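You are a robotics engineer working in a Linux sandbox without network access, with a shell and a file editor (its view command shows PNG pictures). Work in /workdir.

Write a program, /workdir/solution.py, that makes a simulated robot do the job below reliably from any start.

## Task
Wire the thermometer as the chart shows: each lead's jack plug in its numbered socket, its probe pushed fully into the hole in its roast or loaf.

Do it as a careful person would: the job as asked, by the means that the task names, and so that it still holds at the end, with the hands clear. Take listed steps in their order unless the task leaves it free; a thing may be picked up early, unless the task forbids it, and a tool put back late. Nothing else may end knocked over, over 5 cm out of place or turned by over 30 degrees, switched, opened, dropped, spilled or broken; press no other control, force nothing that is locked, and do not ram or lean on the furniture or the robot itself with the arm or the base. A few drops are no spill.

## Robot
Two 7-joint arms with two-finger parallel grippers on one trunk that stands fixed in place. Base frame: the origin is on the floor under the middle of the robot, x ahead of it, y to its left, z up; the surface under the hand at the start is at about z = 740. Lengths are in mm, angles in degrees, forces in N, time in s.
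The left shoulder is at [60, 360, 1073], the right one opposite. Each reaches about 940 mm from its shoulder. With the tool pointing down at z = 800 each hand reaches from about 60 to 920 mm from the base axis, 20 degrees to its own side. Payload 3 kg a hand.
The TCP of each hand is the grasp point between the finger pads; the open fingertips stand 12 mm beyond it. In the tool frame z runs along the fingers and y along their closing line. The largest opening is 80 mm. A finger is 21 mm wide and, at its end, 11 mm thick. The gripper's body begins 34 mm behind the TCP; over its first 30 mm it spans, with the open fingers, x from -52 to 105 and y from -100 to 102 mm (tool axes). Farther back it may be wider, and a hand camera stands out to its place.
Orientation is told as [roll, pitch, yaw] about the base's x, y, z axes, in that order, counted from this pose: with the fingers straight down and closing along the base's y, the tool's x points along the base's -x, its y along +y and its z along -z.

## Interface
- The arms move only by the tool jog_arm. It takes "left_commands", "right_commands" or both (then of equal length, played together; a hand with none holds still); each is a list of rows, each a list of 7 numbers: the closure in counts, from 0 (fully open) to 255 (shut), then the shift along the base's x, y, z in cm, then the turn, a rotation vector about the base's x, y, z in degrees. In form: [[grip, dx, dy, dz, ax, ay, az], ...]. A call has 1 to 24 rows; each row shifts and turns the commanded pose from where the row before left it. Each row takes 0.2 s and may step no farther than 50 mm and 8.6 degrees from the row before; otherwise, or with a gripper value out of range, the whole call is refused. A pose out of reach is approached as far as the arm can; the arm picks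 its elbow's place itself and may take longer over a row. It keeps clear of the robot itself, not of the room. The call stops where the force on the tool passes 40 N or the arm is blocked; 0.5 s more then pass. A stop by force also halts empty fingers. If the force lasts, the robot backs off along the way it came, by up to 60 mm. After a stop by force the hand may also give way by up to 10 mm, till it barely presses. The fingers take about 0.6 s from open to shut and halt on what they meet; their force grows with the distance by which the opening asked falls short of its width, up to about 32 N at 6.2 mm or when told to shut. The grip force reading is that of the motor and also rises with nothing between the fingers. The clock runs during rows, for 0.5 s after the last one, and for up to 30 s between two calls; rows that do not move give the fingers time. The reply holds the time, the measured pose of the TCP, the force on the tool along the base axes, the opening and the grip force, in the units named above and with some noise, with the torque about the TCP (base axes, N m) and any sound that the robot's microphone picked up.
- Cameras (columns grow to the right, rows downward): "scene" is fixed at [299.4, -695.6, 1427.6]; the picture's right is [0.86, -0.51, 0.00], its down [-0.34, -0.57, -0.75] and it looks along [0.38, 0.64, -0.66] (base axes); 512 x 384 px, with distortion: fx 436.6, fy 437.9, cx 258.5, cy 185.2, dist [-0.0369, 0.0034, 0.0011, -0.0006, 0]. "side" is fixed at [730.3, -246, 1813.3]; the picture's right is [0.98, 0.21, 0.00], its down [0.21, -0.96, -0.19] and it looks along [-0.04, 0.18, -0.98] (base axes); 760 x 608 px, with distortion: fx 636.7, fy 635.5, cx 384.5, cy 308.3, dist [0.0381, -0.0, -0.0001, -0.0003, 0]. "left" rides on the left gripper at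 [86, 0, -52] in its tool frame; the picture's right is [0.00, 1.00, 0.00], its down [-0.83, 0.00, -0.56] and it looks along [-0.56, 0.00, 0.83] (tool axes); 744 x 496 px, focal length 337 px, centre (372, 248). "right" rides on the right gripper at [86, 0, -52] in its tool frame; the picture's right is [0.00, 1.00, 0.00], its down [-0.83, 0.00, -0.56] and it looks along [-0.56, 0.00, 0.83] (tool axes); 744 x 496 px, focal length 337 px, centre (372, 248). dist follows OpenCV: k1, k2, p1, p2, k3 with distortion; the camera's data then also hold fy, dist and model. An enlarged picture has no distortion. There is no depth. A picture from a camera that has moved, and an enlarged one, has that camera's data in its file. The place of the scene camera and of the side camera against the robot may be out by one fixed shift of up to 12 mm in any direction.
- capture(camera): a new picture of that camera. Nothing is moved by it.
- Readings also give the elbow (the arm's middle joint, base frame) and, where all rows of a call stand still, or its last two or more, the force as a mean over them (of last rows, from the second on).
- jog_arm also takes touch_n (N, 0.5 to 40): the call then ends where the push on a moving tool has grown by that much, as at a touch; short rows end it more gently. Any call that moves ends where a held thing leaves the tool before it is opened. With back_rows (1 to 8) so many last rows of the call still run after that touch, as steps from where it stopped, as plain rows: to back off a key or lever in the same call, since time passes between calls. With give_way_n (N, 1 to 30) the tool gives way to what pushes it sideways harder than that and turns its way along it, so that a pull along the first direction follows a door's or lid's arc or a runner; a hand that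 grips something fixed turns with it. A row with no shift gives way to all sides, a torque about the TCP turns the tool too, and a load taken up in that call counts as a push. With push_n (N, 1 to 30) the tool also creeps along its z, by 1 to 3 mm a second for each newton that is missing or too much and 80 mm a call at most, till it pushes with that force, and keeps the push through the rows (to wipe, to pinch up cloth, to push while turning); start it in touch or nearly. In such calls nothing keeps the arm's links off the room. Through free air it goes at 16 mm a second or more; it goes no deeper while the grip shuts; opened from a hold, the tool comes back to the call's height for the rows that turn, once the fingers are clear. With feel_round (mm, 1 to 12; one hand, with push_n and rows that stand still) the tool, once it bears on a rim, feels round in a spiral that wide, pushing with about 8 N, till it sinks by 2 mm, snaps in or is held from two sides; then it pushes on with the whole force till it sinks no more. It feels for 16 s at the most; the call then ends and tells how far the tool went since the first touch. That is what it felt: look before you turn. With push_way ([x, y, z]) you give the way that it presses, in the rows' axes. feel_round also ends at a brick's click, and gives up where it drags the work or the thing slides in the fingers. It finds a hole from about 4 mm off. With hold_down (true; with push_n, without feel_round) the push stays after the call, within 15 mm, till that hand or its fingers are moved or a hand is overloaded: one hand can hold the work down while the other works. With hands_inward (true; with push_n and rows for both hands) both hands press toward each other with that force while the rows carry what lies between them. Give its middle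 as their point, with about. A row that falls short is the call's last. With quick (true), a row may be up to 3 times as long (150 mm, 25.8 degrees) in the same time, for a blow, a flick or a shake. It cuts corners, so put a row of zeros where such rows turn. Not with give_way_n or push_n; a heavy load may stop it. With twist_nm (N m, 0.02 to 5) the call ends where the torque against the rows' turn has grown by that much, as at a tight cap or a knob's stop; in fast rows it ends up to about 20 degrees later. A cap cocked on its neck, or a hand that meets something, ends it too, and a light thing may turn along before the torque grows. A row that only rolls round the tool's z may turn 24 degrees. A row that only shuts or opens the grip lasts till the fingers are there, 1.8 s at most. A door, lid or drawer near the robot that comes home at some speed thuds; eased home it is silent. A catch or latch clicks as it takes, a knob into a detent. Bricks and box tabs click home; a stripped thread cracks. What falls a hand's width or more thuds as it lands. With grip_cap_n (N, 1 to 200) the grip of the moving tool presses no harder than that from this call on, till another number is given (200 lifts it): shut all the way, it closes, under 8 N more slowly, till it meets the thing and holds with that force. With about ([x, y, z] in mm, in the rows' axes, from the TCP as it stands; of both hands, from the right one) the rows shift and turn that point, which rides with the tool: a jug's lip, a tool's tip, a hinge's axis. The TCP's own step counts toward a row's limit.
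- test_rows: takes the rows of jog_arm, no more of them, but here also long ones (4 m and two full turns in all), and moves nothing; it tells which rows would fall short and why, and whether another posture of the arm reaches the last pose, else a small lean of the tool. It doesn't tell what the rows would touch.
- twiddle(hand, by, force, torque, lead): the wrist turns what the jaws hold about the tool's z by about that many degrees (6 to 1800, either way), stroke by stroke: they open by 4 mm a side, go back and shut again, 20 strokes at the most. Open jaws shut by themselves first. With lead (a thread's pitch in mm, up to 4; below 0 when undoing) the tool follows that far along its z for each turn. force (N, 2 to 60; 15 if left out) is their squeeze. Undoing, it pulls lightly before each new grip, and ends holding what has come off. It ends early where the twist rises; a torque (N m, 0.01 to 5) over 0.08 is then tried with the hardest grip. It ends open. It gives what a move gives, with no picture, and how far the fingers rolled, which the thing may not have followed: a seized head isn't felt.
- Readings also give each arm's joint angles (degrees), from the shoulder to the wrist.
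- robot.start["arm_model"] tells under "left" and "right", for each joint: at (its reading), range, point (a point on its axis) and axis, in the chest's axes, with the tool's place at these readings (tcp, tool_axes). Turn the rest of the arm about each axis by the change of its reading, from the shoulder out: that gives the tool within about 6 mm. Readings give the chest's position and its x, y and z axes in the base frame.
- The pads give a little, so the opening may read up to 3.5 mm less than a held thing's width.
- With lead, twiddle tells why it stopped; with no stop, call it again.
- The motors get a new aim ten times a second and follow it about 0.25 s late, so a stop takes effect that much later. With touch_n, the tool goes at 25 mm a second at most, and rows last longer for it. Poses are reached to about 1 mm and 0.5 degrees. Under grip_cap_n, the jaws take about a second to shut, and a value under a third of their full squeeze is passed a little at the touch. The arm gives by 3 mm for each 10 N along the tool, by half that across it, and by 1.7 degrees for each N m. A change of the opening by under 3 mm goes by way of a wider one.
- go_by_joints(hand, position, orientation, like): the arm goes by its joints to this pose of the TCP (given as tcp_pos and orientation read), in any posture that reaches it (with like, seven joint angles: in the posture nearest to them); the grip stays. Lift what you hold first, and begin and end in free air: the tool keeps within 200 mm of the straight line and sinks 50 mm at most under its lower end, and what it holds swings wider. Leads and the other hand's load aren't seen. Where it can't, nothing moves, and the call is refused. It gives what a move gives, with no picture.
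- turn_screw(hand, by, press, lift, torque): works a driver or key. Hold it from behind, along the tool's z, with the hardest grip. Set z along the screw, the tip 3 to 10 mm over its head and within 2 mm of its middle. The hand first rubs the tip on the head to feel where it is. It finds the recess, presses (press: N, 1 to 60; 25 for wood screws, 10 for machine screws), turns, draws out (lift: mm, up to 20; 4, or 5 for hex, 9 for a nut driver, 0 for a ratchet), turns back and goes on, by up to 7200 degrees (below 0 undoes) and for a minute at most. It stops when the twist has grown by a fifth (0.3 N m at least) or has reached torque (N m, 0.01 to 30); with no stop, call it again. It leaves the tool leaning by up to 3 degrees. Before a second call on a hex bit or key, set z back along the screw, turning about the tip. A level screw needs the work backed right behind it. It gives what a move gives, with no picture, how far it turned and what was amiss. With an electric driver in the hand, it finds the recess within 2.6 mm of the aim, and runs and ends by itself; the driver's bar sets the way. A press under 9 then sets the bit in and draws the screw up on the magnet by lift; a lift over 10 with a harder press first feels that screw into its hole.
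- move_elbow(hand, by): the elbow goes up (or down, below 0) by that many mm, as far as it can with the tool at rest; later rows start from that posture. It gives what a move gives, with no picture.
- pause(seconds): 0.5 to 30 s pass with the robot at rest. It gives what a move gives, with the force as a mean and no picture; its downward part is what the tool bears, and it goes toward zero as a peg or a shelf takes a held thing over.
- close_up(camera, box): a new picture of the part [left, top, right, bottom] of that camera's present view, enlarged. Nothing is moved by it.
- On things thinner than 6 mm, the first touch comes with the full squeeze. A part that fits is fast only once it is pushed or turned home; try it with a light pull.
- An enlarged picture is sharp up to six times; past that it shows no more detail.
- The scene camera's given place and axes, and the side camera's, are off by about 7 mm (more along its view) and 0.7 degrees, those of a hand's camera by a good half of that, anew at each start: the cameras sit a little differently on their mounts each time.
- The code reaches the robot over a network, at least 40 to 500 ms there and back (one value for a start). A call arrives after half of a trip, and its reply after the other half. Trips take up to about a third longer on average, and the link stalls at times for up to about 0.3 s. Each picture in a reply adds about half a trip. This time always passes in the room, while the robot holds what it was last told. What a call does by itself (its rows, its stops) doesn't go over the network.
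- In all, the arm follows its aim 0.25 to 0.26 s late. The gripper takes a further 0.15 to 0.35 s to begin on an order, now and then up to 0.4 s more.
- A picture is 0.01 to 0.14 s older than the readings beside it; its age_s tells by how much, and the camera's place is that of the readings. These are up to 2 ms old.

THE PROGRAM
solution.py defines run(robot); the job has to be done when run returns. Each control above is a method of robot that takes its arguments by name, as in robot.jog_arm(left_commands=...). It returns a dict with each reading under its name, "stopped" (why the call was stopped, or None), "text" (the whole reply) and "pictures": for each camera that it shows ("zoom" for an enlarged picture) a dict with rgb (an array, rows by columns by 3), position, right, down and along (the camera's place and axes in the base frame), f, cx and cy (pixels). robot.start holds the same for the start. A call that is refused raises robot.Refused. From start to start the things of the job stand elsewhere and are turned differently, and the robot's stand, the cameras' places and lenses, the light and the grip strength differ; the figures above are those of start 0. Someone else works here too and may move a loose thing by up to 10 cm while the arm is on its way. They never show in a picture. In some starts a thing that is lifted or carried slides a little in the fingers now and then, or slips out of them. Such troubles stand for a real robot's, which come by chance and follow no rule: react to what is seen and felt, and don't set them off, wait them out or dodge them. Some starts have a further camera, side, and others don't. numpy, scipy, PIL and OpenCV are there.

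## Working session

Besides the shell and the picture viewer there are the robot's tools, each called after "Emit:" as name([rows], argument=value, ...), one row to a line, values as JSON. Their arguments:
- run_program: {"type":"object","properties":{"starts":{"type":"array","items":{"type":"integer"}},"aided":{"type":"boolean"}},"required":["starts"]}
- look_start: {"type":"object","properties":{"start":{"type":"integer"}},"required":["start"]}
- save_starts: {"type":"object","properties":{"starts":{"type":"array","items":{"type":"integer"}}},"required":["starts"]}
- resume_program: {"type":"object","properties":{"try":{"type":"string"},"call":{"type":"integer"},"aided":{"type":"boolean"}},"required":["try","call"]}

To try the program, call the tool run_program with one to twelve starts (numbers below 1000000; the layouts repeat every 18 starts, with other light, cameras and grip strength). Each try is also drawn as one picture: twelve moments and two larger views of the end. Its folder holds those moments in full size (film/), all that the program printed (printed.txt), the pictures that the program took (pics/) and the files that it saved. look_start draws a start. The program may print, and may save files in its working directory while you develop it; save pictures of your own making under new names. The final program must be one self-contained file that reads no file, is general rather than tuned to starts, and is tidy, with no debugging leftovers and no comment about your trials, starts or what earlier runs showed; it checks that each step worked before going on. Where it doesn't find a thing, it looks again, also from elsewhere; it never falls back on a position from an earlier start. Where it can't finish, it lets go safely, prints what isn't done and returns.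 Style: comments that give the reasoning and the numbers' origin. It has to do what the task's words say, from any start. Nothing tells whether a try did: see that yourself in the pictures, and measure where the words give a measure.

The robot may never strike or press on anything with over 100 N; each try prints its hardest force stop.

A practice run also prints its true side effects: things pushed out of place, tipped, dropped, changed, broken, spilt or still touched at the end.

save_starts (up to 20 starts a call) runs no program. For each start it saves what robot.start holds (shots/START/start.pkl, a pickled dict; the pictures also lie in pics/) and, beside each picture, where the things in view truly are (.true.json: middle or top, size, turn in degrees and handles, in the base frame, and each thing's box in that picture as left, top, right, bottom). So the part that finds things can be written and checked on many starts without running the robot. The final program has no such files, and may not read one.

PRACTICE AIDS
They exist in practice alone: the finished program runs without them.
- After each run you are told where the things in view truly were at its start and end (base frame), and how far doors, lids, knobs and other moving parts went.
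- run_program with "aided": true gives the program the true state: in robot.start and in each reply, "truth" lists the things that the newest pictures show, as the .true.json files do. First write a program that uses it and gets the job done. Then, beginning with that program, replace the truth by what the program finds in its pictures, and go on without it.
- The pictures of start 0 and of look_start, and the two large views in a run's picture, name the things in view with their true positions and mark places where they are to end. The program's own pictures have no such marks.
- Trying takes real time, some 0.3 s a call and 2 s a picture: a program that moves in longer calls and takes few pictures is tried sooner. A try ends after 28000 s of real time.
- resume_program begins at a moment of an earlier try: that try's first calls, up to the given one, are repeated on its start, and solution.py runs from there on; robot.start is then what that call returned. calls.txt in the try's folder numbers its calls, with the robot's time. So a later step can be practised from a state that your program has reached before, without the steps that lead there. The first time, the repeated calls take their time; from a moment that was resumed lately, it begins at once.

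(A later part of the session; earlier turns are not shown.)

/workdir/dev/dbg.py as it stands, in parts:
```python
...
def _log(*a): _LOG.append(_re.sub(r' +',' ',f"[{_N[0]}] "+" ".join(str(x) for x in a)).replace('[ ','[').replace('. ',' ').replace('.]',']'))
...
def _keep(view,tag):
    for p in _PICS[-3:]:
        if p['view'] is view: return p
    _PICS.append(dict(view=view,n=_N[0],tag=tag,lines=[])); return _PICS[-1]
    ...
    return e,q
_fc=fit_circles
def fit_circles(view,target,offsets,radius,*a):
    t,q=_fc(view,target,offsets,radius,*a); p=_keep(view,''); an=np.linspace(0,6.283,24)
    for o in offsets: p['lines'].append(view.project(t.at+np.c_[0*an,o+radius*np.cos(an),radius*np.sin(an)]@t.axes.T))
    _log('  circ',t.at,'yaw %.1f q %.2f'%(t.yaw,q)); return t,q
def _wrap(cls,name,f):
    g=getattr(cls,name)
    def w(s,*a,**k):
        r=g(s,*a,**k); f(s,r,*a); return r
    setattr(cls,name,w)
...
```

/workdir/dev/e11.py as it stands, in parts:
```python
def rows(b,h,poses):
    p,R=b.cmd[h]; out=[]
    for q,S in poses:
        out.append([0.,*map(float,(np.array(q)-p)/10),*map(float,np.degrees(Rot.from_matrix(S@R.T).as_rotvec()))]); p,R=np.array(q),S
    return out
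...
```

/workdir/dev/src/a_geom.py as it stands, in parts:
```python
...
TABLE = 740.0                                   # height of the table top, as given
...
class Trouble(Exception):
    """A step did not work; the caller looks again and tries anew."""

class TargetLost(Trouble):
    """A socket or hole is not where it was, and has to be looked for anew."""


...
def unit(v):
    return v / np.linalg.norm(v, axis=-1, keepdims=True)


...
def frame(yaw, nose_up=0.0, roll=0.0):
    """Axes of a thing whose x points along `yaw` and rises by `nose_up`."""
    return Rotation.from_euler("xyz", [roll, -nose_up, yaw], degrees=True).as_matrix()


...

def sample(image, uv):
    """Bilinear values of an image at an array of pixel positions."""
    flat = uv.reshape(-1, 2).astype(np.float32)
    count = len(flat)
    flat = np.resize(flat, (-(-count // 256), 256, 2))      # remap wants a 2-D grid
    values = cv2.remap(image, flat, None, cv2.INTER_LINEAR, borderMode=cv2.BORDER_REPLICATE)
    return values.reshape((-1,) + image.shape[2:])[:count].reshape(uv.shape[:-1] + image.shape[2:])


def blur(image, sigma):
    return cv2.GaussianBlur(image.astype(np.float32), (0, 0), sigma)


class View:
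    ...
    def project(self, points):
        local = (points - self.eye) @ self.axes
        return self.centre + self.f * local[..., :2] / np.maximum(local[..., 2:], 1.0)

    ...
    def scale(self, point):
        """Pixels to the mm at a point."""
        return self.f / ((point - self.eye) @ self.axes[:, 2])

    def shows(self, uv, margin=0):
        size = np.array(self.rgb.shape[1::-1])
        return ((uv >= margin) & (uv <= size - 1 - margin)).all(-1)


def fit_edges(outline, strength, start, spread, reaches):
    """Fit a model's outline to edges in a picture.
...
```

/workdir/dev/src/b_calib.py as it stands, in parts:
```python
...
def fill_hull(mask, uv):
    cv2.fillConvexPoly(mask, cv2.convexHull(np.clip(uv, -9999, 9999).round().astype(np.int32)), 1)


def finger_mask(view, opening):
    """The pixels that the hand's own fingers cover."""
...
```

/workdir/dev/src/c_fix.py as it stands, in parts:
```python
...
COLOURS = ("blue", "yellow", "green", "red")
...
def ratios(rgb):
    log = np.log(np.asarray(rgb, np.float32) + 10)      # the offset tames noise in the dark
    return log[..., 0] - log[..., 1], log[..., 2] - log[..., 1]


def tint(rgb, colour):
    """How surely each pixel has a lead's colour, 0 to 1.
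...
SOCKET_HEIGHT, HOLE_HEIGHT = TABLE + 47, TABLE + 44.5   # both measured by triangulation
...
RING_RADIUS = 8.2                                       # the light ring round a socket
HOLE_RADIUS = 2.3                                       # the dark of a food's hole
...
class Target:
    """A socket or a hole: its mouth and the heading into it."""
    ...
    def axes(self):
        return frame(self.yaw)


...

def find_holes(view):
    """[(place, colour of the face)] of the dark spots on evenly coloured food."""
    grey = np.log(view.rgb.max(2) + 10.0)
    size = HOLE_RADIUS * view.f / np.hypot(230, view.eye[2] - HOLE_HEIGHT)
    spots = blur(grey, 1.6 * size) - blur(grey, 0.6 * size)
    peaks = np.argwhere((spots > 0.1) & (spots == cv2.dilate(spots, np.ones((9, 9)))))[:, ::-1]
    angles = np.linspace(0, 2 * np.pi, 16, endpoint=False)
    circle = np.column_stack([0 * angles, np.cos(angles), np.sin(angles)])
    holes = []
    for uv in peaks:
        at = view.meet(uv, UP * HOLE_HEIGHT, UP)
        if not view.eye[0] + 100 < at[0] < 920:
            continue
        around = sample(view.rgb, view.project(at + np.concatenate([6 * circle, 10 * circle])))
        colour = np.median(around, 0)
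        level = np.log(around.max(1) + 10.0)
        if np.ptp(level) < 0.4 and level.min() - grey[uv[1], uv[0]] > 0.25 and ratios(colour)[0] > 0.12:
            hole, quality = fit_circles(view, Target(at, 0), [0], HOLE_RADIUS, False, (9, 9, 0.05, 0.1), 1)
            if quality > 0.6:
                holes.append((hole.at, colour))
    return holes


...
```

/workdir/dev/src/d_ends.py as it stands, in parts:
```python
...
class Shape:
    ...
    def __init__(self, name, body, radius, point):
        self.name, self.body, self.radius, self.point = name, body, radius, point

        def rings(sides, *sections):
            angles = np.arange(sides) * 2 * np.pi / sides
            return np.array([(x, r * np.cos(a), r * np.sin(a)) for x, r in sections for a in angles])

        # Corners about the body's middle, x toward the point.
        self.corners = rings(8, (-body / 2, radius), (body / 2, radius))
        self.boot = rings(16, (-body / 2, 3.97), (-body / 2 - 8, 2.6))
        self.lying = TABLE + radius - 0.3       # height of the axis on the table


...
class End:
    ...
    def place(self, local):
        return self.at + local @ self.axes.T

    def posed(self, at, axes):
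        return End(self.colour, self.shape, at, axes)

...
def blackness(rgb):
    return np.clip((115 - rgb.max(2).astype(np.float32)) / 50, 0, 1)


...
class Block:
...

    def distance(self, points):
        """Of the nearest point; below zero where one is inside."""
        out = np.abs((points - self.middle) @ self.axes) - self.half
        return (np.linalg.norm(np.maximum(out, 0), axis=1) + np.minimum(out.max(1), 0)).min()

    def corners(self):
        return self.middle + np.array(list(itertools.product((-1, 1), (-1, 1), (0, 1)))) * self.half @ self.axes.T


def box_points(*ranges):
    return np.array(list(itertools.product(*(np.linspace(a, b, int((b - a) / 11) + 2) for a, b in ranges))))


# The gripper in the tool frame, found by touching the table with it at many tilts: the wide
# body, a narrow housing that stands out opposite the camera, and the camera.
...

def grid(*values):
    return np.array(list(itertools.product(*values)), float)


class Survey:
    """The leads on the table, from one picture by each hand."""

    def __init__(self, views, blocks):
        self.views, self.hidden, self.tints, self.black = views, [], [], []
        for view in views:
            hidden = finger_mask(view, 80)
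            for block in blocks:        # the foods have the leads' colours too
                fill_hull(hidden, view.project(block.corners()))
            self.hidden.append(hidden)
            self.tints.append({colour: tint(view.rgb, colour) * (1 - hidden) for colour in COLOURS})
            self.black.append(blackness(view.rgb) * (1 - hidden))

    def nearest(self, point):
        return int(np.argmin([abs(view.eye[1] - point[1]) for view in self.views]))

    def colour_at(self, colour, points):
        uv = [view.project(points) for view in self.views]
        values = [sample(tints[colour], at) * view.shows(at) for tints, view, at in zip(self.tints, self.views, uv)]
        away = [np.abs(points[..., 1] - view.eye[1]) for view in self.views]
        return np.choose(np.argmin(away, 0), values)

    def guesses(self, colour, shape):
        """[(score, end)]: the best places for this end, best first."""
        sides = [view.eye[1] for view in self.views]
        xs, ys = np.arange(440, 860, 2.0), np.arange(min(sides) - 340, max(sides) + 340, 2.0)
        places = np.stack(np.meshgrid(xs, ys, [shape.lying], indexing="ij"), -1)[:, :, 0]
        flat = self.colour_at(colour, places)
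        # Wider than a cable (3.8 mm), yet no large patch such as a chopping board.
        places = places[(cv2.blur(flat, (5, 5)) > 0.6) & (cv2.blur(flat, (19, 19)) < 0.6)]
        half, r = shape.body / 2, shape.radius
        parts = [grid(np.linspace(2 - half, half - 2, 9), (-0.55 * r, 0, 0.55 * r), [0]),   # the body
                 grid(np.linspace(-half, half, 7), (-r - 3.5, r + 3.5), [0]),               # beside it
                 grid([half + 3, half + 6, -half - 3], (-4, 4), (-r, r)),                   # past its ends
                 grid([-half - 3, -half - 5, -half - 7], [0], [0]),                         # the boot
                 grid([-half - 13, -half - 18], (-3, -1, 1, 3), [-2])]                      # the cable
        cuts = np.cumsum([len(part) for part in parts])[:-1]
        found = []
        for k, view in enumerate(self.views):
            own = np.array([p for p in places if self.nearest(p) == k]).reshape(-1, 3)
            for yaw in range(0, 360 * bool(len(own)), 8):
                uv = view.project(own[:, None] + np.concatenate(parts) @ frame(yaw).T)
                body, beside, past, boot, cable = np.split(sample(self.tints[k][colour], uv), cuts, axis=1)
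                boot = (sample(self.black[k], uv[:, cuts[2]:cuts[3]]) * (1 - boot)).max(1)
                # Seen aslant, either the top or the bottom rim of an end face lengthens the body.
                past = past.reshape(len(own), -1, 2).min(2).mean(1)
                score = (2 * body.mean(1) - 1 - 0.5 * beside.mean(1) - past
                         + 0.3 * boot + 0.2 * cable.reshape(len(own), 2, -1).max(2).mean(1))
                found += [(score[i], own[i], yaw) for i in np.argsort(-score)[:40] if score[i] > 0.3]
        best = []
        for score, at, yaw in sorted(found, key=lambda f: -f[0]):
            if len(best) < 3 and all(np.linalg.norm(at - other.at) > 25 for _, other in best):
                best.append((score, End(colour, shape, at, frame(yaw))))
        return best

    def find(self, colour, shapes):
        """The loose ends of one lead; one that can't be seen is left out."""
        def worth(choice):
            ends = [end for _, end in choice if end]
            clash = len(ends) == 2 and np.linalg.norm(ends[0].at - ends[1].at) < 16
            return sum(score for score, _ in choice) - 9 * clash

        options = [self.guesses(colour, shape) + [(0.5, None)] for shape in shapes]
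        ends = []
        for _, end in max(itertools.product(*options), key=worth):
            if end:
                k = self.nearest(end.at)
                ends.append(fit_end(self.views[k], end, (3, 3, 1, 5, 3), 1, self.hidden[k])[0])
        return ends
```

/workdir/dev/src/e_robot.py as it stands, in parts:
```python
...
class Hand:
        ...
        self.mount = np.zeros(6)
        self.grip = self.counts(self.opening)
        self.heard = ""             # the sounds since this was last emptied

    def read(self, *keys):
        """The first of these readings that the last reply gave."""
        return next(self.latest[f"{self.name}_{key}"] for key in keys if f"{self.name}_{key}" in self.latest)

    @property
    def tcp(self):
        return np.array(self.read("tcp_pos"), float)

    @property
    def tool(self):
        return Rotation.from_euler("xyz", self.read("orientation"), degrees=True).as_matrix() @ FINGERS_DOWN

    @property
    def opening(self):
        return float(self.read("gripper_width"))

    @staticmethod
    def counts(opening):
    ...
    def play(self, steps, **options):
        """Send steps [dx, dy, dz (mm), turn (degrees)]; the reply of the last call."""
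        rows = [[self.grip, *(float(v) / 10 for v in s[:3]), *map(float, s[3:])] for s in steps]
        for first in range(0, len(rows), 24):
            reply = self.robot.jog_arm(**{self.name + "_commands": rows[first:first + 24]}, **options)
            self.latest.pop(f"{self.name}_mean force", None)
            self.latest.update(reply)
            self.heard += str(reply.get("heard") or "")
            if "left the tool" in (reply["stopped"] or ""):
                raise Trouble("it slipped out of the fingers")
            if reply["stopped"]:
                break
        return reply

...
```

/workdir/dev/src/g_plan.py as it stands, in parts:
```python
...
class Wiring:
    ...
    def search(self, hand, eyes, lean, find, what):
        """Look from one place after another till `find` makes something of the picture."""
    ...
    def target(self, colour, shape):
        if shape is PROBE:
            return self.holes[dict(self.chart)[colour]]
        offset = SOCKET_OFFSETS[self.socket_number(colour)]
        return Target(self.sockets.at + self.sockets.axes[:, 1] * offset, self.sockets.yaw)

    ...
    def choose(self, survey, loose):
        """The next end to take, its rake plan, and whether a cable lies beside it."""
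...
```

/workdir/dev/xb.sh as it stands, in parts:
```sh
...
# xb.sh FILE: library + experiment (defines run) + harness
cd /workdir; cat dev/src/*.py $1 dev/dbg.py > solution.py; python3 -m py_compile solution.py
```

```bash
cd /workdir && python3 - <<'EOF'
p='dev/src/c_fix.py'; s=open(p).read()
i=s.index("def fit_circles("); j=s.index("def find_holes(")
s=s[:i]+'''def circle(left, radius, light_inside):
    """Marks along a circle on an upright face.  A mark is a point of an edge (ahead, left,
    up from the target) and the way from the edge's dark side to its light one."""
    angles = np.linspace(0, 2 * np.pi, 60, endpoint=False)
    spokes = np.column_stack([0 * angles, np.cos(angles), np.sin(angles)])
    return np.stack([radius * spokes + [0, left, 0], -spokes if light_inside else spokes], 1)


def rings(offsets):
    return np.concatenate([circle(left, RING_RADIUS, True) for left in offsets])


HOLE = circle(0, HOLE_RADIUS, False)
DISPLAY = np.array([[(0, y, z), (0, 0, way)] for y in np.linspace(-68, 68, 24) for z, way in ((32, 1), (68.5, -1))]
                   + [[(0, 73.5 * side, z), (0, -side, 0)] for z in np.linspace(36, 64, 12) for side in (1, -1)])


def fit_marks(view, target, marks, spread, reach, hidden=None):
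    """Refine a target from the edges on its upright face.

    `spread`: how far it may be out (ahead, left, up, heading); `reach`: mm to search.
    Returns the target, the share of the marks in sight that lie on edges, and their number."""
    grey = blur(np.log(view.rgb.max(2) + 20.0), 0.8)

    def moved(x):
        return Target(target.at + target.axes @ x[:3], target.yaw + x[3])

    def pixels(x, across=0.0, keep=slice(None)):
        there = moved(x)
        return view.project(there.at + (marks[keep, 0] + across * marks[keep, 1]) @ there.axes.T)

    def in_sight(*uvs):
        return np.all([view.shows(uv, 3) & (hidden is None or sample(hidden, uv) == 0) for uv in uvs], 0)

    # Slide the marks over the picture first: the edge fit only finds its way from near by.
    steps = np.arange(-reach, reach + 0.1, 0.5)
    slides = np.array(list(itertools.product([0], steps, steps)))
    shifts = (view.project(target.at + slides @ target.axes.T) - view.project(target.at))[:, None]
    score = -0.05 * np.linalg.norm(slides, axis=1)
    for band in (0.6, 1.3):
        dark, light = (pixels(np.zeros(4), across) + shifts for across in (-band, band))
        score += (np.clip(sample(grey, light) - sample(grey, dark), -0.5, 0.5) * in_sight(dark, light)).sum(1)

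    def outline(x):
        keep = in_sight(pixels(x, -0.5), pixels(x, 0.5))
        return lambda p: pixels(p, 0, keep), unit(pixels(x, 0.5, keep) - pixels(x, 0, keep)), None

    reaches = [max(2, k * view.scale(target.at)) for k in (1.2, 0.7, 0.4)]
    x, quality = fit_edges(outline, lambda uv, _: np.diff(sample(grey, uv)) / 0.08,
                           np.r_[slides[score.argmax()], 0], np.array(spread, float), reaches)
    return moved(x), quality, quality * len(outline(x)[1])


def find_thermometer(view, free):
    """The middle of the row of sockets, or None; `free` are the offsets of the empty ones.

    The face's pattern (light rings under a light display, on a dark case) is tried at every
    place and heading within the arms' reach; the best is refined on its edges."""
    ring = [(y + dy, dz) for y in free for dy, dz in ((5, 0), (-5, 0), (0, 5), (0, -5))]
    light = ring + [(y, z) for y in (-69, -22, 22, 69) for z in (37, 63)]
    dark = [(y, z) for y in (-76, -38, 0, 38, 76) for z in (10, 26)] + [(y, -15) for y in free]
    dark += [(y, z) for y in (-79, 79) for z in (40, 60)] + [(y, 74) for y in (-50, 0, 50)]
    pattern = np.array([(0, y, z) for y, z in light + dark], float)
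    hidden = finger_mask(view, 80)
    grey = blur(np.log(view.rgb.min(2) + 20.0), 1.0)
    grey[hidden > 0] = np.median(grey)
    places = grid(np.arange(620, 900, 4), view.eye[1] + np.arange(-320, 320, 3), [SOCKET_HEIGHT])
    best, found = 0.35, None        # the rings are over twice as bright as the case
    for yaw in range(-30, 31, 5):
        values = sample(grey, view.project(places[:, None] + pattern @ frame(yaw).T))
        lights, darks = np.split(values, [len(light)], axis=1)
        # The darkest light points against the lightest dark ones, allowing a few hidden.
        score = np.percentile(lights, 20, axis=1) - np.percentile(darks, 80, axis=1)
        score += 0.3 * (lights.mean(1) - darks.mean(1))
        if score.max() > best:
            best, found = score.max(), Target(places[score.argmax()], yaw)
    if found is None:
        return None
    for _ in range(2):
        found, quality, _ = fit_marks(view, found, np.concatenate([rings(free), DISPLAY]), (8, 8, 1.5, 8), 3, hidden)
    return found if quality > 0.5 else None


'''+s[j:]
s=s.replace('''    angles = np.linspace(0, 2 * np.pi, 16, endpoint=False)
    circle = np.column_stack([0 * angles, np.cos(angles), np.sin(angles)])
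    holes = []''','''    spokes, holes = HOLE[::4, 1], []''')
s=s.replace("np.concatenate([6 * circle, 10 * circle])","np.concatenate([6 * spokes, 10 * spokes])")
s=s.replace("hole, quality = fit_circles(view, Target(at, 0), [0], HOLE_RADIUS, False, (9, 9, 0.05, 0.1), 1)","hole, quality, _ = fit_marks(view, Target(at, 0), HOLE, (9, 9, 0.05, 0.1), 1)")
open(p,'w').write(s)

p='dev/src/d_ends.py'; s=open(p).read()
s=s.replace('''def grid(*values):
    return np.array(list(itertools.product(*values)), float)


''','')
s=s.replace("        def rings(sides","        def sections(sides").replace("*sections):","*radii):").replace("for x, r in sections for","for x, r in radii for").replace("= rings(8","= sections(8").replace("= rings(16","= sections(16")
s=s.replace('''    def posed(self, at, axes):''','''    def distance(self, points):
        """From its outline to points, seen from above; zero on or under it."""
        half = self.shape.body / 2
        ahead, left, _ = np.moveaxis((points - self.at) @ frame(self.yaw), -1, 0)
        return np.min([np.hypot(np.clip(ahead, rear, front) - ahead, np.maximum(np.abs(left) - radius, 0))
                       for rear, front, radius in ((-half, half, self.shape.radius), (-half - 8, 0, 3.5),
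                                                   (0, half + self.shape.point, 2))], 0)

    def spine(self):
        """Points along its axis, from the boot to the point."""
        half = self.shape.body / 2
        return self.place(grid(np.arange(-half - 8, half + self.shape.point + 1, 4), [0], [0]))

    def posed(self, at, axes):''')
s=s.replace('''    @property
    def way(self):''','''    @property
    def key(self):
        return self.colour, self.shape

    @property
    def way(self):''',1)
i=s.index("class Survey:"); j=s.index("    def guesses(")
s=s[:i]+'''class Survey:
    """The table in front of the roasts, from one picture by each hand."""

    def __init__(self, views, blocks, seated):
        self.views, self.maps = views, []
        for view in views:
            hidden = finger_mask(view, 80)
            for block in blocks:        # the foods have the leads' colours too
                fill_hull(hidden, view.project(block.corners()))
            maps = {colour: tint(view.rgb, colour) * (1 - hidden) for colour in COLOURS}
            for end in seated:
                body = np.zeros_like(hidden)
                fill_hull(body, view.project(end.place(end.shape.corners * [1.2, 1.5, 1.5])))
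                maps[end.colour] *= 1 - body
            # The wood's hue varies by 0.15; floor, board and tins differ from it by 0.3 or more.
            hue = blur(np.dstack(ratios(view.rgb)), 1)
            under = grid(np.arange(540, 700, 10), view.eye[1] + np.arange(-150, 150, 10), [TABLE])
            other = np.linalg.norm(hue - np.median(sample(hue, view.project(under)), 0), axis=2) > 0.22
            self.maps.append(dict(maps, hidden=hidden, black=blackness(view.rgb) * (1 - hidden),
                                  covered=(other * (1 - hidden)).astype(np.float32)))

    def nearest(self, points):
        return np.argmin([np.abs(points[..., 1] - view.eye[1]) for view in self.views], 0)

    def at(self, name, points):
        """A map's values (a lead's colour, or "covered": not bare wood) at points."""
        uv = [view.project(points) for view in self.views]
        return np.choose(self.nearest(points), [np.where(view.shows(at), sample(maps[name], at), name == "covered")
                                                for maps, view, at in zip(self.maps, self.views, uv)])

    def foreign(self, colour, points):
        """Whether other leads lie at these points, 0 to 1."""
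        return np.max([self.at(other, points) for other in COLOURS if other != colour], 0)

    def trace(self, end):
        """[(point, heading)] every 10 mm along the cable behind an end, as far as it shows."""
        at, yaw = end.place(np.array([-end.shape.body / 2 - 8, 0, 0])), end.yaw + 180
        at[2], found, misses = TABLE + 3, [], 0
        bends = np.arange(-40, 41, 5)
        while misses < 3 and len(found) < 20:       # another cable may cross it
            ways = np.array([frame(yaw + bend)[:, 0] for bend in bends])
            share = self.at(end.colour, at + ways[:, None] * np.arange(4, 17, 2)[:, None]).mean(1)
            best = (share - 0.003 * np.abs(bends)).argmax()
            at, yaw = at + 10 * ways[best], yaw + bends[best]
            misses = 0 if share[best] > 0.45 else misses + 1
            if not misses:
                found.append((at, yaw))
        return found

'''+s[j:]
s=s.replace('''        flat = self.colour_at(colour, places)
        # Wider than a cable (3.8 mm), yet no large patch such as a chopping board.
        places = places[(cv2.blur(flat, (5, 5)) > 0.6) & (cv2.blur(flat, (19, 19)) < 0.6)]''','''        flat = self.at(colour, places)
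        # Wider than a cable (3.8 mm), yet no large patch such as a board, and with wood near it.
        places = places[(cv2.blur(flat, (5, 5)) > 0.55) & (cv2.blur(flat, (19, 19)) < 0.6)
                        & (cv2.blur(self.at("covered", places), (35, 35)) < 0.7)]''')
s=s.replace("own = np.array([p for p in places if self.nearest(p) == k]).reshape(-1, 3)","own = places[self.nearest(places) == k]")
s=s.replace("self.tints[k][colour]","self.maps[k][colour]").replace("self.black[k]",'self.maps[k]["black"]').replace("self.hidden[k]",'self.maps[k]["hidden"]')
s=s.replace('''    def find(self, colour, shapes):
        """The loose ends of one lead; one that can't be seen is left out."""''','''    def find(self, colour, shapes, doubted):
        """The loose ends of one lead; one that can't be seen is left out.  `doubted` are
        earlier finds that a close look did not bear out."""''')
s=s.replace('''            return sum(score for score, _ in choice) - 9 * clash
''','''            doubts = sum(end.key == other.key and np.linalg.norm(end.at - other.at) < 15
                         for end in ends for other in doubted)
            return sum(score for score, _ in choice) - 9 * clash - 0.3 * doubts
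''')
s=s.replace("[(0.5, None)]","[(0.4, None)]")
open(p,'w').write(s)

p='dev/src/a_geom.py'; s=open(p).read()
s=s.replace('''def sample(image, uv):''','''def grid(*values):
    return np.array(list(itertools.product(*values)), float)


def sample(image, uv):''')
s=s.replace('''class TargetLost(Trouble):
    """A socket or hole is not where it was, and has to be looked for anew."""
''','''class NotThere(Trouble):
    """An end is not where it was seen from afar."""


class Awkward(Trouble):
    """An end can't be taken the way it lies."""
''')
open(p,'w').write(s)

p='dev/src/e_robot.py'; s=open(p).read()
s=s.replace('''            reply = self.robot.jog_arm(**{self.name + "_commands": rows[first:first + 24]}, **options)
''','''            try:
                reply = self.robot.jog_arm(**{self.name + "_commands": rows[first:first + 24]}, **options)
            except self.robot.Refused as refusal:
                raise Trouble(f"a move was refused ({refusal})")
''')
open(p,'w').write(s)

p='dev/dbg.py'; s=open(p).read()
i=s.index("_fc=fit_circles"); j=s.index("def _wrap(")
s=s[:i]+'''_fc=fit_marks
def fit_marks(view,target,marks,*a):
    t,q,n=_fc(view,target,marks,*a); p=_keep(view,'')
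    for k in range(0,len(marks)-59,60): p['lines'].append(view.project(t.at+marks[k:k+60,0]@t.axes.T))
    _log('  circ',t.at,'yaw %.1f q %.2f n %d'%(t.yaw,q,n)); return t,q,n
'''+s[j:]
open(p,'w').write(s)
EOF
cat dev/L.py | head -40
```

```text
import pickle,sys,glob,time
sys.path.insert(0,'/workdir/dev')
from mont import montage
exec(''.join(open(f).read() for f in sorted(glob.glob('/workdir/dev/src/*.py'))))
np.set_printoptions(precision=2,suppress=True,linewidth=170)
def load21(s):
    L,T=pickle.load(open(f'/workdir/runs/021_start{s}/log.pkl','rb'))
    M={h:calibrate(L['cal '+h][1],80)[0] for h in HANDS}
    return {k:View(p,M[h]) for k,(h,p) in L.items()},T
S21=(0,1,3,4,5,6,7,8)
```

```bash
cd /workdir && ls dev dev/src && wc -l dev/src/*.py dev/dbg.py && cat dev/src/a_geom.py dev/src/b_calib.py
```

```text
dev:
L.py
ba.py
build.sh
cam.py
dbg.py
e1.py
e10.py
e11.py
e12.py
e13.py
e14.py
e15.py
e16.py
e17.py
e2.py
e3.py
e4.py
e5.py
e6.py
e7.py
e8.py
e9.py
lg.sh
lib0.py
mont.py
mounts.pkl
ortho0.py
show.py
showlog.py
src
tri.py
truth.py
wander.py
x1.py
x2.py
xb.sh

dev/src:
a_geom.py
b_calib.py
c_fix.py
d_ends.py
e_robot.py
f_skills.py
g_plan.py
  156 dev/src/a_geom.py
   56 dev/src/b_calib.py
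  221 dev/src/c_fix.py
  301 dev/src/d_ends.py
  113 dev/src/e_robot.py
  314 dev/src/f_skills.py
  271 dev/src/g_plan.py
   69 dev/dbg.py
 1501 total
"""Wire a four-probe thermometer as its chart shows.

For every lead the jack plug goes into its numbered socket, then the probe into the hole of
its roast.  All is seen with the two hand cameras.  Lengths are in mm, angles in degrees,
forces in N; positions are in the base frame unless a name or comment says otherwise.
"""
import itertools

import cv2
import numpy as np
from scipy.optimize import least_squares, linear_sum_assignment
from scipy.spatial.transform import Rotation

TABLE = 740.0                                   # height of the table top, as given
UP = np.array([0.0, 0.0, 1.0])
HANDS = ("left", "right")
SIDE = {"left": 1, "right": -1}

# The hand camera in the tool frame, as given; the columns are right, down and along.
CAMERA_AT = np.array([86.0, 0.0, -52.0])
CAMERA_AXES = np.array([[0, 1, 0], [-0.8272, 0, -0.5619], [-0.5619, 0, 0.8272]]).T
PICTURE, FOCAL = np.array([744.0, 496.0]), 337.0
FINGERS_DOWN = np.diag([-1.0, 1.0, -1.0])       # the tool's axes at orientation [0, 0, 0]


class Trouble(Exception):
    """A step did not work; the caller looks again and tries anew."""


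class NotThere(Trouble):
    """An end is not where it was seen from afar."""


class Awkward(Trouble):
    """An end can't be taken the way it lies."""


# ------------------------------------------------------------------------------ geometry

def unit(v):
    return v / np.linalg.norm(v, axis=-1, keepdims=True)


def turn(vector):
    """Rotation matrix of a rotation vector in degrees."""
    return Rotation.from_rotvec(np.array(vector, float), degrees=True).as_matrix()


def turn_between(a, b):
    """Rotation vector (degrees, base axes) that takes orientation a to b."""
    return Rotation.from_matrix(b @ a.T).as_rotvec(degrees=True)


def frame(yaw, nose_up=0.0, roll=0.0):
    """Axes of a thing whose x points along `yaw` and rises by `nose_up`."""
    return Rotation.from_euler("xyz", [roll, -nose_up, yaw], degrees=True).as_matrix()


def heading(v):
    return np.degrees(np.arctan2(v[1], v[0]))


def wrap(angle):
    return (angle + 180) % 360 - 180


def grid(*values):
    return np.array(list(itertools.product(*values)), float)


def sample(image, uv):
    """Bilinear values of an image at an array of pixel positions."""
    flat = uv.reshape(-1, 2).astype(np.float32)
    count = len(flat)
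    flat = np.resize(flat, (-(-count // 256), 256, 2))      # remap wants a 2-D grid
    values = cv2.remap(image, flat, None, cv2.INTER_LINEAR, borderMode=cv2.BORDER_REPLICATE)
    return values.reshape((-1,) + image.shape[2:])[:count].reshape(uv.shape[:-1] + image.shape[2:])


def blur(image, sigma):
    return cv2.GaussianBlur(image.astype(np.float32), (0, 0), sigma)


class View:
    """A hand camera's picture with the pose of the camera and of its tool.

    `mount` is the camera's error on its mount: a shift in the tool frame and a turn."""

    def __init__(self, picture, mount):
        self.rgb = np.ascontiguousarray(picture["rgb"])
        self.f = float(picture["f"])
        self.centre = np.array([picture["cx"], picture["cy"]]) - 0.5    # as a pixel index
        given = np.column_stack([picture[k] for k in ("right", "down", "along")])
        self.tool = Rotation.from_matrix(given @ CAMERA_AXES.T).as_matrix()
        self.tcp = np.array(picture["position"]) - self.tool @ CAMERA_AT
        self.eye = self.tcp + self.tool @ (CAMERA_AT + mount[:3])
        self.axes = self.tool @ CAMERA_AXES @ turn(mount[3:])

    def project(self, points):
        local = (points - self.eye) @ self.axes
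        return self.centre + self.f * local[..., :2] / np.maximum(local[..., 2:], 1.0)

    def ray(self, uv):
        flat = (np.asarray(uv, float) - self.centre) / self.f
        return unit(np.concatenate([flat, np.ones_like(flat[..., :1])], -1) @ self.axes.T)

    def meet(self, uv, point, normal):
        """Where the rays through `uv` meet a plane."""
        ray = self.ray(uv)
        return self.eye + ray * (((point - self.eye) @ normal) / (ray @ normal))[..., None]

    def scale(self, point):
        """Pixels to the mm at a point."""
        return self.f / ((point - self.eye) @ self.axes[:, 2])

    def shows(self, uv, margin=0):
        size = np.array(self.rgb.shape[1::-1])
        return ((uv >= margin) & (uv <= size - 1 - margin)).all(-1)


def fit_edges(outline, strength, start, spread, reaches):
    """Fit a model's outline to edges in a picture.

    outline(x) gives a function from parameters to the pixels of the outline's points as
    chosen at x, their outward normals in the picture, and a label for each.
    strength(uv, labels) rates the gaps between neighbouring samples along those normals
    as edges.  Each round searches a shorter way (`reaches`, pixels).  `spread` is the
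    prior's standard deviation about zero.  Returns the parameters and the share of
    the outline that ended on an edge."""
    x = np.array(start, float)
    for reach in reaches:
        pixels, normals, labels = outline(x)
        if len(normals) < 12:
            return x, 0.0
        steps = np.arange(-int(reach) - 1, int(reach) + 2.0)
        base = pixels(x)
        edge = strength(base[:, None] + steps[None, :, None] * normals[:, None], labels)
        gaps = steps[1:] - 0.5
        best = 1 + (edge * np.exp(-0.5 * (gaps / reach) ** 2))[:, 1:-1].argmax(1)
        before, peak, after = (edge[np.arange(len(edge)), best + k] for k in (-1, 0, 1))
        vertex = 0.5 * (before - after) / np.minimum(before - 2 * peak + after, -1e-6)
        found = base + (gaps[best] + np.clip(vertex, -0.5, 0.5))[:, None] * normals
        weight = np.clip(peak, 0, 1)
        noise = max(0.7, reach / 5)

        def misses(p):
            return ((pixels(p) - found) * normals).sum(1)

        def residuals(p):
            # A Cauchy loss on the edges alone: clutter must not outvote the prior.
            miss = misses(p) / noise
            robust = np.sign(miss) * np.sqrt(np.log1p(miss ** 2) * weight)
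            return np.concatenate([robust, p / spread])

        x = least_squares(residuals, x, x_scale=spread, max_nfev=12).x
    return x, float(np.mean((np.abs(misses(x)) < 1.5 * noise + 0.5) & (peak > 0.4)))


# ------------------------------------------------------------------- the hand's own shape

# Where a finger's dark pad meets its white link, measured in the hand cameras' pictures:
# two lines in the tool frame, with y counted outward from the pad's face.
PAD_SEAMS = np.array([[[8.0, 9.4, -4.0], [8.0, 9.27, 10.0]],
                      [[-7.0, 7.89, -5.0], [7.0, 7.89, -5.0]]])
# A finger as two convex pieces, the tip and the link that flares out to the hand.
FINGER = [np.array([[x, y, z] for x in (-8.6, 8.6) for y, z in piece]) for piece in (
    [(0, -5.3), (0, 11), (13.6, 11), (14.6, -5.3)],
    [(7.4, -4.6), (15.5, -4.6), (34, -34), (21, -34)])]


def fill_hull(mask, uv):
    cv2.fillConvexPoly(mask, cv2.convexHull(np.clip(uv, -9999, 9999).round().astype(np.int32)), 1)


def finger_mask(view, opening):
    """The pixels that the hand's own fingers cover."""
    mask = np.zeros(view.rgb.shape[:2], np.uint8)
    for piece, side in itertools.product(FINGER, (1, -1)):
        points = (piece + [0, opening / 2, 0]) * [1, side, 1]
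        fill_hull(mask, view.project(view.tcp + points @ view.tool.T))
    return mask


def calibrate(picture, opening):
    """The camera's error on its mount, from where the pad seams lie in its picture."""
    grey = blur(np.log(picture["rgb"].mean(2) + 20), 0.8)
    along = np.linspace(0, 1, 14)[:, None]
    seam = np.concatenate([a + (b - a) * along for a, b in PAD_SEAMS]) + [0, opening / 2, 0]
    points = np.concatenate([seam, seam * [1, -1, 1]])
    outward = np.sign(points * [0, 1, 0])
    centre = np.array([picture["cx"], picture["cy"]]) - 0.5

    def pixels(shift, tilt, points=points):
        local = (points - CAMERA_AT - shift) @ (CAMERA_AXES @ turn(tilt))
        return centre + picture["f"] * local[..., :2] / local[..., 2:]

    # The mount is out by about 2.5 mm across the view and 5 mm along it: first try every
    # shift up to four or five times that.
    across, ahead = np.arange(-10, 10.1, 0.7), np.arange(-25, 25.1, 1.4)
    shifts = np.array(list(itertools.product(across, across, ahead)))[:, None] @ CAMERA_AXES.T
    light, dark = (sample(grey, pixels(shifts, np.zeros(3), (points + s * outward)[::2]))
                   for s in (0.8, -0.8))
    shift = shifts[np.clip(light - dark, -1, 1).sum(1).argmax(), 0]

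    def outline(x):
        lines = pixels(x[:3], x[3:]).reshape(4, -1, 2)
        normals = np.repeat(unit(lines[:, -1] - lines[:, 0])[:, ::-1] * [1, -1], len(along), 0)
        normals *= np.sign(normals[:, :1]) * outward[:, 1:2]
        return lambda p: pixels(p[:3], p[3:]), normals, None

    return fit_edges(outline, lambda uv, _: np.diff(sample(grey, uv)) / 0.08,
                     np.r_[shift, 0, 0, 0], np.array([5, 5, 5, 0.2, 0.2, 0.2]), (5, 3, 2))
```

```bash
cd /workdir && cat dev/src/c_fix.py
```

```text
# ------------------------------------------------------------------------------- colours

COLOURS = ("blue", "yellow", "green", "red")

# (log red/green, log blue/green) of each food's cut face, and of its icon on the chart.
# Such ratios hardly change with the brightness; the colour cast shifts them by under 0.1.
FOOD_FACES = {"pork roast": (0.48, -0.16), "meat loaf": (0.41, -0.39),
              "bread loaf": (0.28, -0.56), "beef roast": (0.89, -0.19)}
FOOD_ICONS = {"pork roast": (0.35, -0.09), "meat loaf": (0.38, -0.39),
              "bread loaf": (0.24, -0.56), "beef roast": (0.85, -0.1)}


def ratios(rgb):
    log = np.log(np.asarray(rgb, np.float32) + 10)      # the offset tames noise in the dark
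    return log[..., 0] - log[..., 1], log[..., 2] - log[..., 1]


def tint(rgb, colour):
    """How surely each pixel has a lead's colour, 0 to 1.

    In the two ratios the wood lies near (0.3, -0.3), blue at (-0.4, 0.5), yellow at
    (0.1, -0.9), green at (-0.65, -0.45) and red at (0.95, -0.1); each ramp lies between
    the colour and both wood and grey."""
    a, b = ratios(rgb)
    if colour == "blue":
        ramp = (np.minimum(b, 0.6 * (b - a)) - 0.13) / 0.15
    elif colour == "yellow":
        ramp = (-b - np.maximum(1.3 * a, -3 * a) - 0.2) / 0.2
    elif colour == "green":
        ramp = (np.minimum(-a, 0.1 - b) - 0.08) / 0.18
    else:
        ramp = (np.minimum(a + 0.9 * b, a - 0.1) - 0.2) / 0.22
    return np.clip(ramp, 0, 1)


def name_foods(colours, prototypes):
    """Give each of up to four colours its own food; also the worst mismatch."""
    cost = np.linalg.norm(np.column_stack(ratios(colours))[:, None] - list(prototypes.values()), axis=2)
    rows, columns = linear_sum_assignment(cost ** 2)
    return [list(prototypes)[c] for c in columns], cost[rows, columns].max()


# ----------------------------------------------------------------------------- the chart

def read_chart(view):
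    """[(colour, food)] for sockets 1 to 4, or None.

    The chart's rows are numbered from the top.  Each draws a lead on white paper as two
    blocks of its colour joined by a thin line, with the food's icon beyond the second."""
    # The camera's "down" is the room's up, so the picture is turned round to be upright.
    rgb = np.ascontiguousarray(view.rgb[::-1, ::-1])
    paper = (np.hypot(*ratios(rgb)) < 0.33).astype(np.float32)
    drawings = []
    for colour in COLOURS:
        mask = cv2.morphologyEx((tint(rgb, colour) > 0.6).astype(np.uint8), cv2.MORPH_OPEN, np.ones((7, 3)))
        _, _, boxes, middles = cv2.connectedComponentsWithStats(mask)
        blocks = [(middle, box[2]) for box, middle in zip(boxes[1:], middles[1:])
                  if box[4] > 0.6 * box[2] * box[3]
                  and sample(paper, middle + [[0, 0.5 * box[3] + 3], [0, -0.5 * box[3] - 3]]).min() > 0.5]
        drawings.append([(a, b - a) for (a, width), (b, other) in itertools.permutations(blocks, 2)
                         if 0.5 < width / other < 2 and 2.5 * width < b[0] - a[0] < 9 * width
                         and abs(b[1] - a[1]) < 0.25 * (b[0] - a[0])][:12])

    def disorder(rows):
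        """The four drawings are alike and evenly stacked."""
        starts, spans = np.array(sorted(rows, key=lambda row: row[0][1])).transpose(1, 0, 2)
        return (np.ptp(spans, axis=0) + np.ptp(np.diff(starts, axis=0), axis=0)).sum() / spans[0, 0]

    rows = min(itertools.product(*drawings), key=disorder, default=None)
    if rows is None or disorder(rows) > 0.6:
        return None
    # The icon's lower half has the colour of the food's inside; its middle lies about
    # half the blocks' spacing beyond the second block.
    patch = np.array(list(itertools.product(np.linspace(1.35, 1.7, 41), (0.04, 0.07, 0.1))))
    icons = [np.percentile(sample(rgb, start + patch @ [span, [-span[1], span[0]]]), 20, axis=0)
             for start, span in rows]       # the darker pixels: white strings cross one icon
    foods, mismatch = name_foods(icons, FOOD_ICONS)
    if mismatch > 0.45:
        return None
    return [(COLOURS[k], foods[k]) for k in np.argsort([start[1] for start, _ in rows])]


# --------------------------------------------------------------------- sockets and holes

SOCKET_HEIGHT, HOLE_HEIGHT = TABLE + 47, TABLE + 44.5   # both measured by triangulation
THERMOMETER_TOP, FOOD_TOP = TABLE + 128, TABLE + 105    # likewise; no food is taller
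SOCKET_OFFSETS = np.array([57.0, 19.0, -19.0, -57.0])   # sockets 1 to 4, to the left
RING_RADIUS = 8.2                                       # the light ring round a socket
HOLE_RADIUS = 2.3                                       # the dark of a food's hole
HOLE_SPACING = 140.0                                    # between the two foods of a tin


class Target:
    """A socket or a hole: its mouth and the heading into it."""

    def __init__(self, at, yaw):
        self.at, self.yaw = np.array(at, float), float(yaw)

    @property
    def axes(self):
        return frame(self.yaw)


def circle(left, radius, light_inside):
    """Marks along a circle on an upright face.  A mark is a point of an edge (ahead, left,
    up from the target) and the way from the edge's dark side to its light one."""
    angles = np.linspace(0, 2 * np.pi, 60, endpoint=False)
    spokes = np.column_stack([0 * angles, np.cos(angles), np.sin(angles)])
    return np.stack([radius * spokes + [0, left, 0], -spokes if light_inside else spokes], 1)


def rings(offsets):
    return np.concatenate([circle(left, RING_RADIUS, True) for left in offsets])


HOLE = circle(0, HOLE_RADIUS, False)
DISPLAY = np.array([[(0, y, z), (0, 0, way)] for y in np.linspace(-68, 68, 24) for z, way in ((32, 1), (68.5, -1))]
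                   + [[(0, 73.5 * side, z), (0, -side, 0)] for z in np.linspace(36, 64, 12) for side in (1, -1)])


def fit_marks(view, target, marks, spread, reach, hidden=None):
    """Refine a target from the edges on its upright face.

    `spread`: how far it may be out (ahead, left, up, heading); `reach`: mm to search.
    Returns the target, the share of the marks in sight that lie on edges, and their number."""
    grey = blur(np.log(view.rgb.max(2) + 20.0), 0.8)

    def moved(x):
        return Target(target.at + target.axes @ x[:3], target.yaw + x[3])

    def pixels(x, across=0.0, keep=slice(None)):
        there = moved(x)
        return view.project(there.at + (marks[keep, 0] + across * marks[keep, 1]) @ there.axes.T)

    def in_sight(*uvs):
        return np.all([view.shows(uv, 3) & (hidden is None or sample(hidden, uv) == 0) for uv in uvs], 0)

    # Slide the marks over the picture first: the edge fit only finds its way from near by.
    steps = np.arange(-reach, reach + 0.1, 0.5)
    slides = np.array(list(itertools.product([0], steps, steps)))
    shifts = (view.project(target.at + slides @ target.axes.T) - view.project(target.at))[:, None]
    score = -0.05 * np.linalg.norm(slides, axis=1)
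    for band in (0.6, 1.3):
        dark, light = (pixels(np.zeros(4), across) + shifts for across in (-band, band))
        score += (np.clip(sample(grey, light) - sample(grey, dark), -0.5, 0.5) * in_sight(dark, light)).sum(1)

    def outline(x):
        keep = in_sight(pixels(x, -0.5), pixels(x, 0.5))
        return lambda p: pixels(p, 0, keep), unit(pixels(x, 0.5, keep) - pixels(x, 0, keep)), None

    reaches = [max(2, k * view.scale(target.at)) for k in (1.2, 0.7, 0.4)]
    x, quality = fit_edges(outline, lambda uv, _: np.diff(sample(grey, uv)) / 0.08,
                           np.r_[slides[score.argmax()], 0], np.array(spread, float), reaches)
    return moved(x), quality, quality * len(outline(x)[1])


def find_thermometer(view, free):
    """The middle of the row of sockets, or None; `free` are the offsets of the empty ones.

    The face's pattern (light rings under a light display, on a dark case) is tried at every
    place and heading within the arms' reach; the best is refined on its edges."""
    ring = [(y + dy, dz) for y in free for dy, dz in ((5, 0), (-5, 0), (0, 5), (0, -5))]
    light = ring + [(y, z) for y in (-69, -22, 22, 69) for z in (37, 63)]
    dark = [(y, z) for y in (-76, -38, 0, 38, 76) for z in (10, 26)] + [(y, -15) for y in free]
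    dark += [(y, z) for y in (-79, 79) for z in (40, 60)] + [(y, 74) for y in (-50, 0, 50)]
    pattern = np.array([(0, y, z) for y, z in light + dark], float)
    hidden = finger_mask(view, 80)
    grey = blur(np.log(view.rgb.min(2) + 20.0), 1.0)
    grey[hidden > 0] = np.median(grey)
    places = grid(np.arange(620, 900, 4), view.eye[1] + np.arange(-320, 320, 3), [SOCKET_HEIGHT])
    best, found = 0.35, None        # the rings are over twice as bright as the case
    for yaw in range(-30, 31, 5):
        values = sample(grey, view.project(places[:, None] + pattern @ frame(yaw).T))
        lights, darks = np.split(values, [len(light)], axis=1)
        # The darkest light points against the lightest dark ones, allowing a few hidden.
        score = np.percentile(lights, 20, axis=1) - np.percentile(darks, 80, axis=1)
        score += 0.3 * (lights.mean(1) - darks.mean(1))
        if score.max() > best:
            best, found = score.max(), Target(places[score.argmax()], yaw)
    if found is None:
        return None
    for _ in range(2):
        found, quality, _ = fit_marks(view, found, np.concatenate([rings(free), DISPLAY]), (8, 8, 1.5, 8), 3, hidden)
    return found if quality > 0.5 else None


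def find_holes(view):
    """[(place, colour of the face)] of the dark spots on evenly coloured food."""
    grey = np.log(view.rgb.max(2) + 10.0)
    size = HOLE_RADIUS * view.f / np.hypot(230, view.eye[2] - HOLE_HEIGHT)
    spots = blur(grey, 1.6 * size) - blur(grey, 0.6 * size)
    peaks = np.argwhere((spots > 0.1) & (spots == cv2.dilate(spots, np.ones((9, 9)))))[:, ::-1]
    spokes, holes = HOLE[::4, 1], []
    for uv in peaks:
        at = view.meet(uv, UP * HOLE_HEIGHT, UP)
        if not view.eye[0] + 100 < at[0] < 920:
            continue
        around = sample(view.rgb, view.project(at + np.concatenate([6 * spokes, 10 * spokes])))
        colour = np.median(around, 0)
        level = np.log(around.max(1) + 10.0)
        if np.ptp(level) < 0.4 and level.min() - grey[uv[1], uv[0]] > 0.25 and ratios(colour)[0] > 0.12:
            hole, quality, _ = fit_marks(view, Target(at, 0), HOLE, (9, 9, 0.05, 0.1), 1)
            if quality > 0.6:
                holes.append((hole.at, colour))
    return holes


def pair_holes(holes):
    """The two holes of one tin as [(target, colour)], or None.  Both foods stand with
    their cut faces in one plane, so the line between the holes gives the heading."""
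    def misfit(pair):
        across = pair[0][0] - pair[1][0]
        return abs(np.linalg.norm(across) - HOLE_SPACING) + 1000 * (across[1] < 0.7 * HOLE_SPACING)

    pair = min(itertools.permutations(holes, 2), key=misfit, default=None)
    if pair is None or misfit(pair) > 15:
        return None
    yaw = heading(pair[0][0] - pair[1][0]) - 90
    return [(Target(at, yaw), colour) for at, colour in pair]
```

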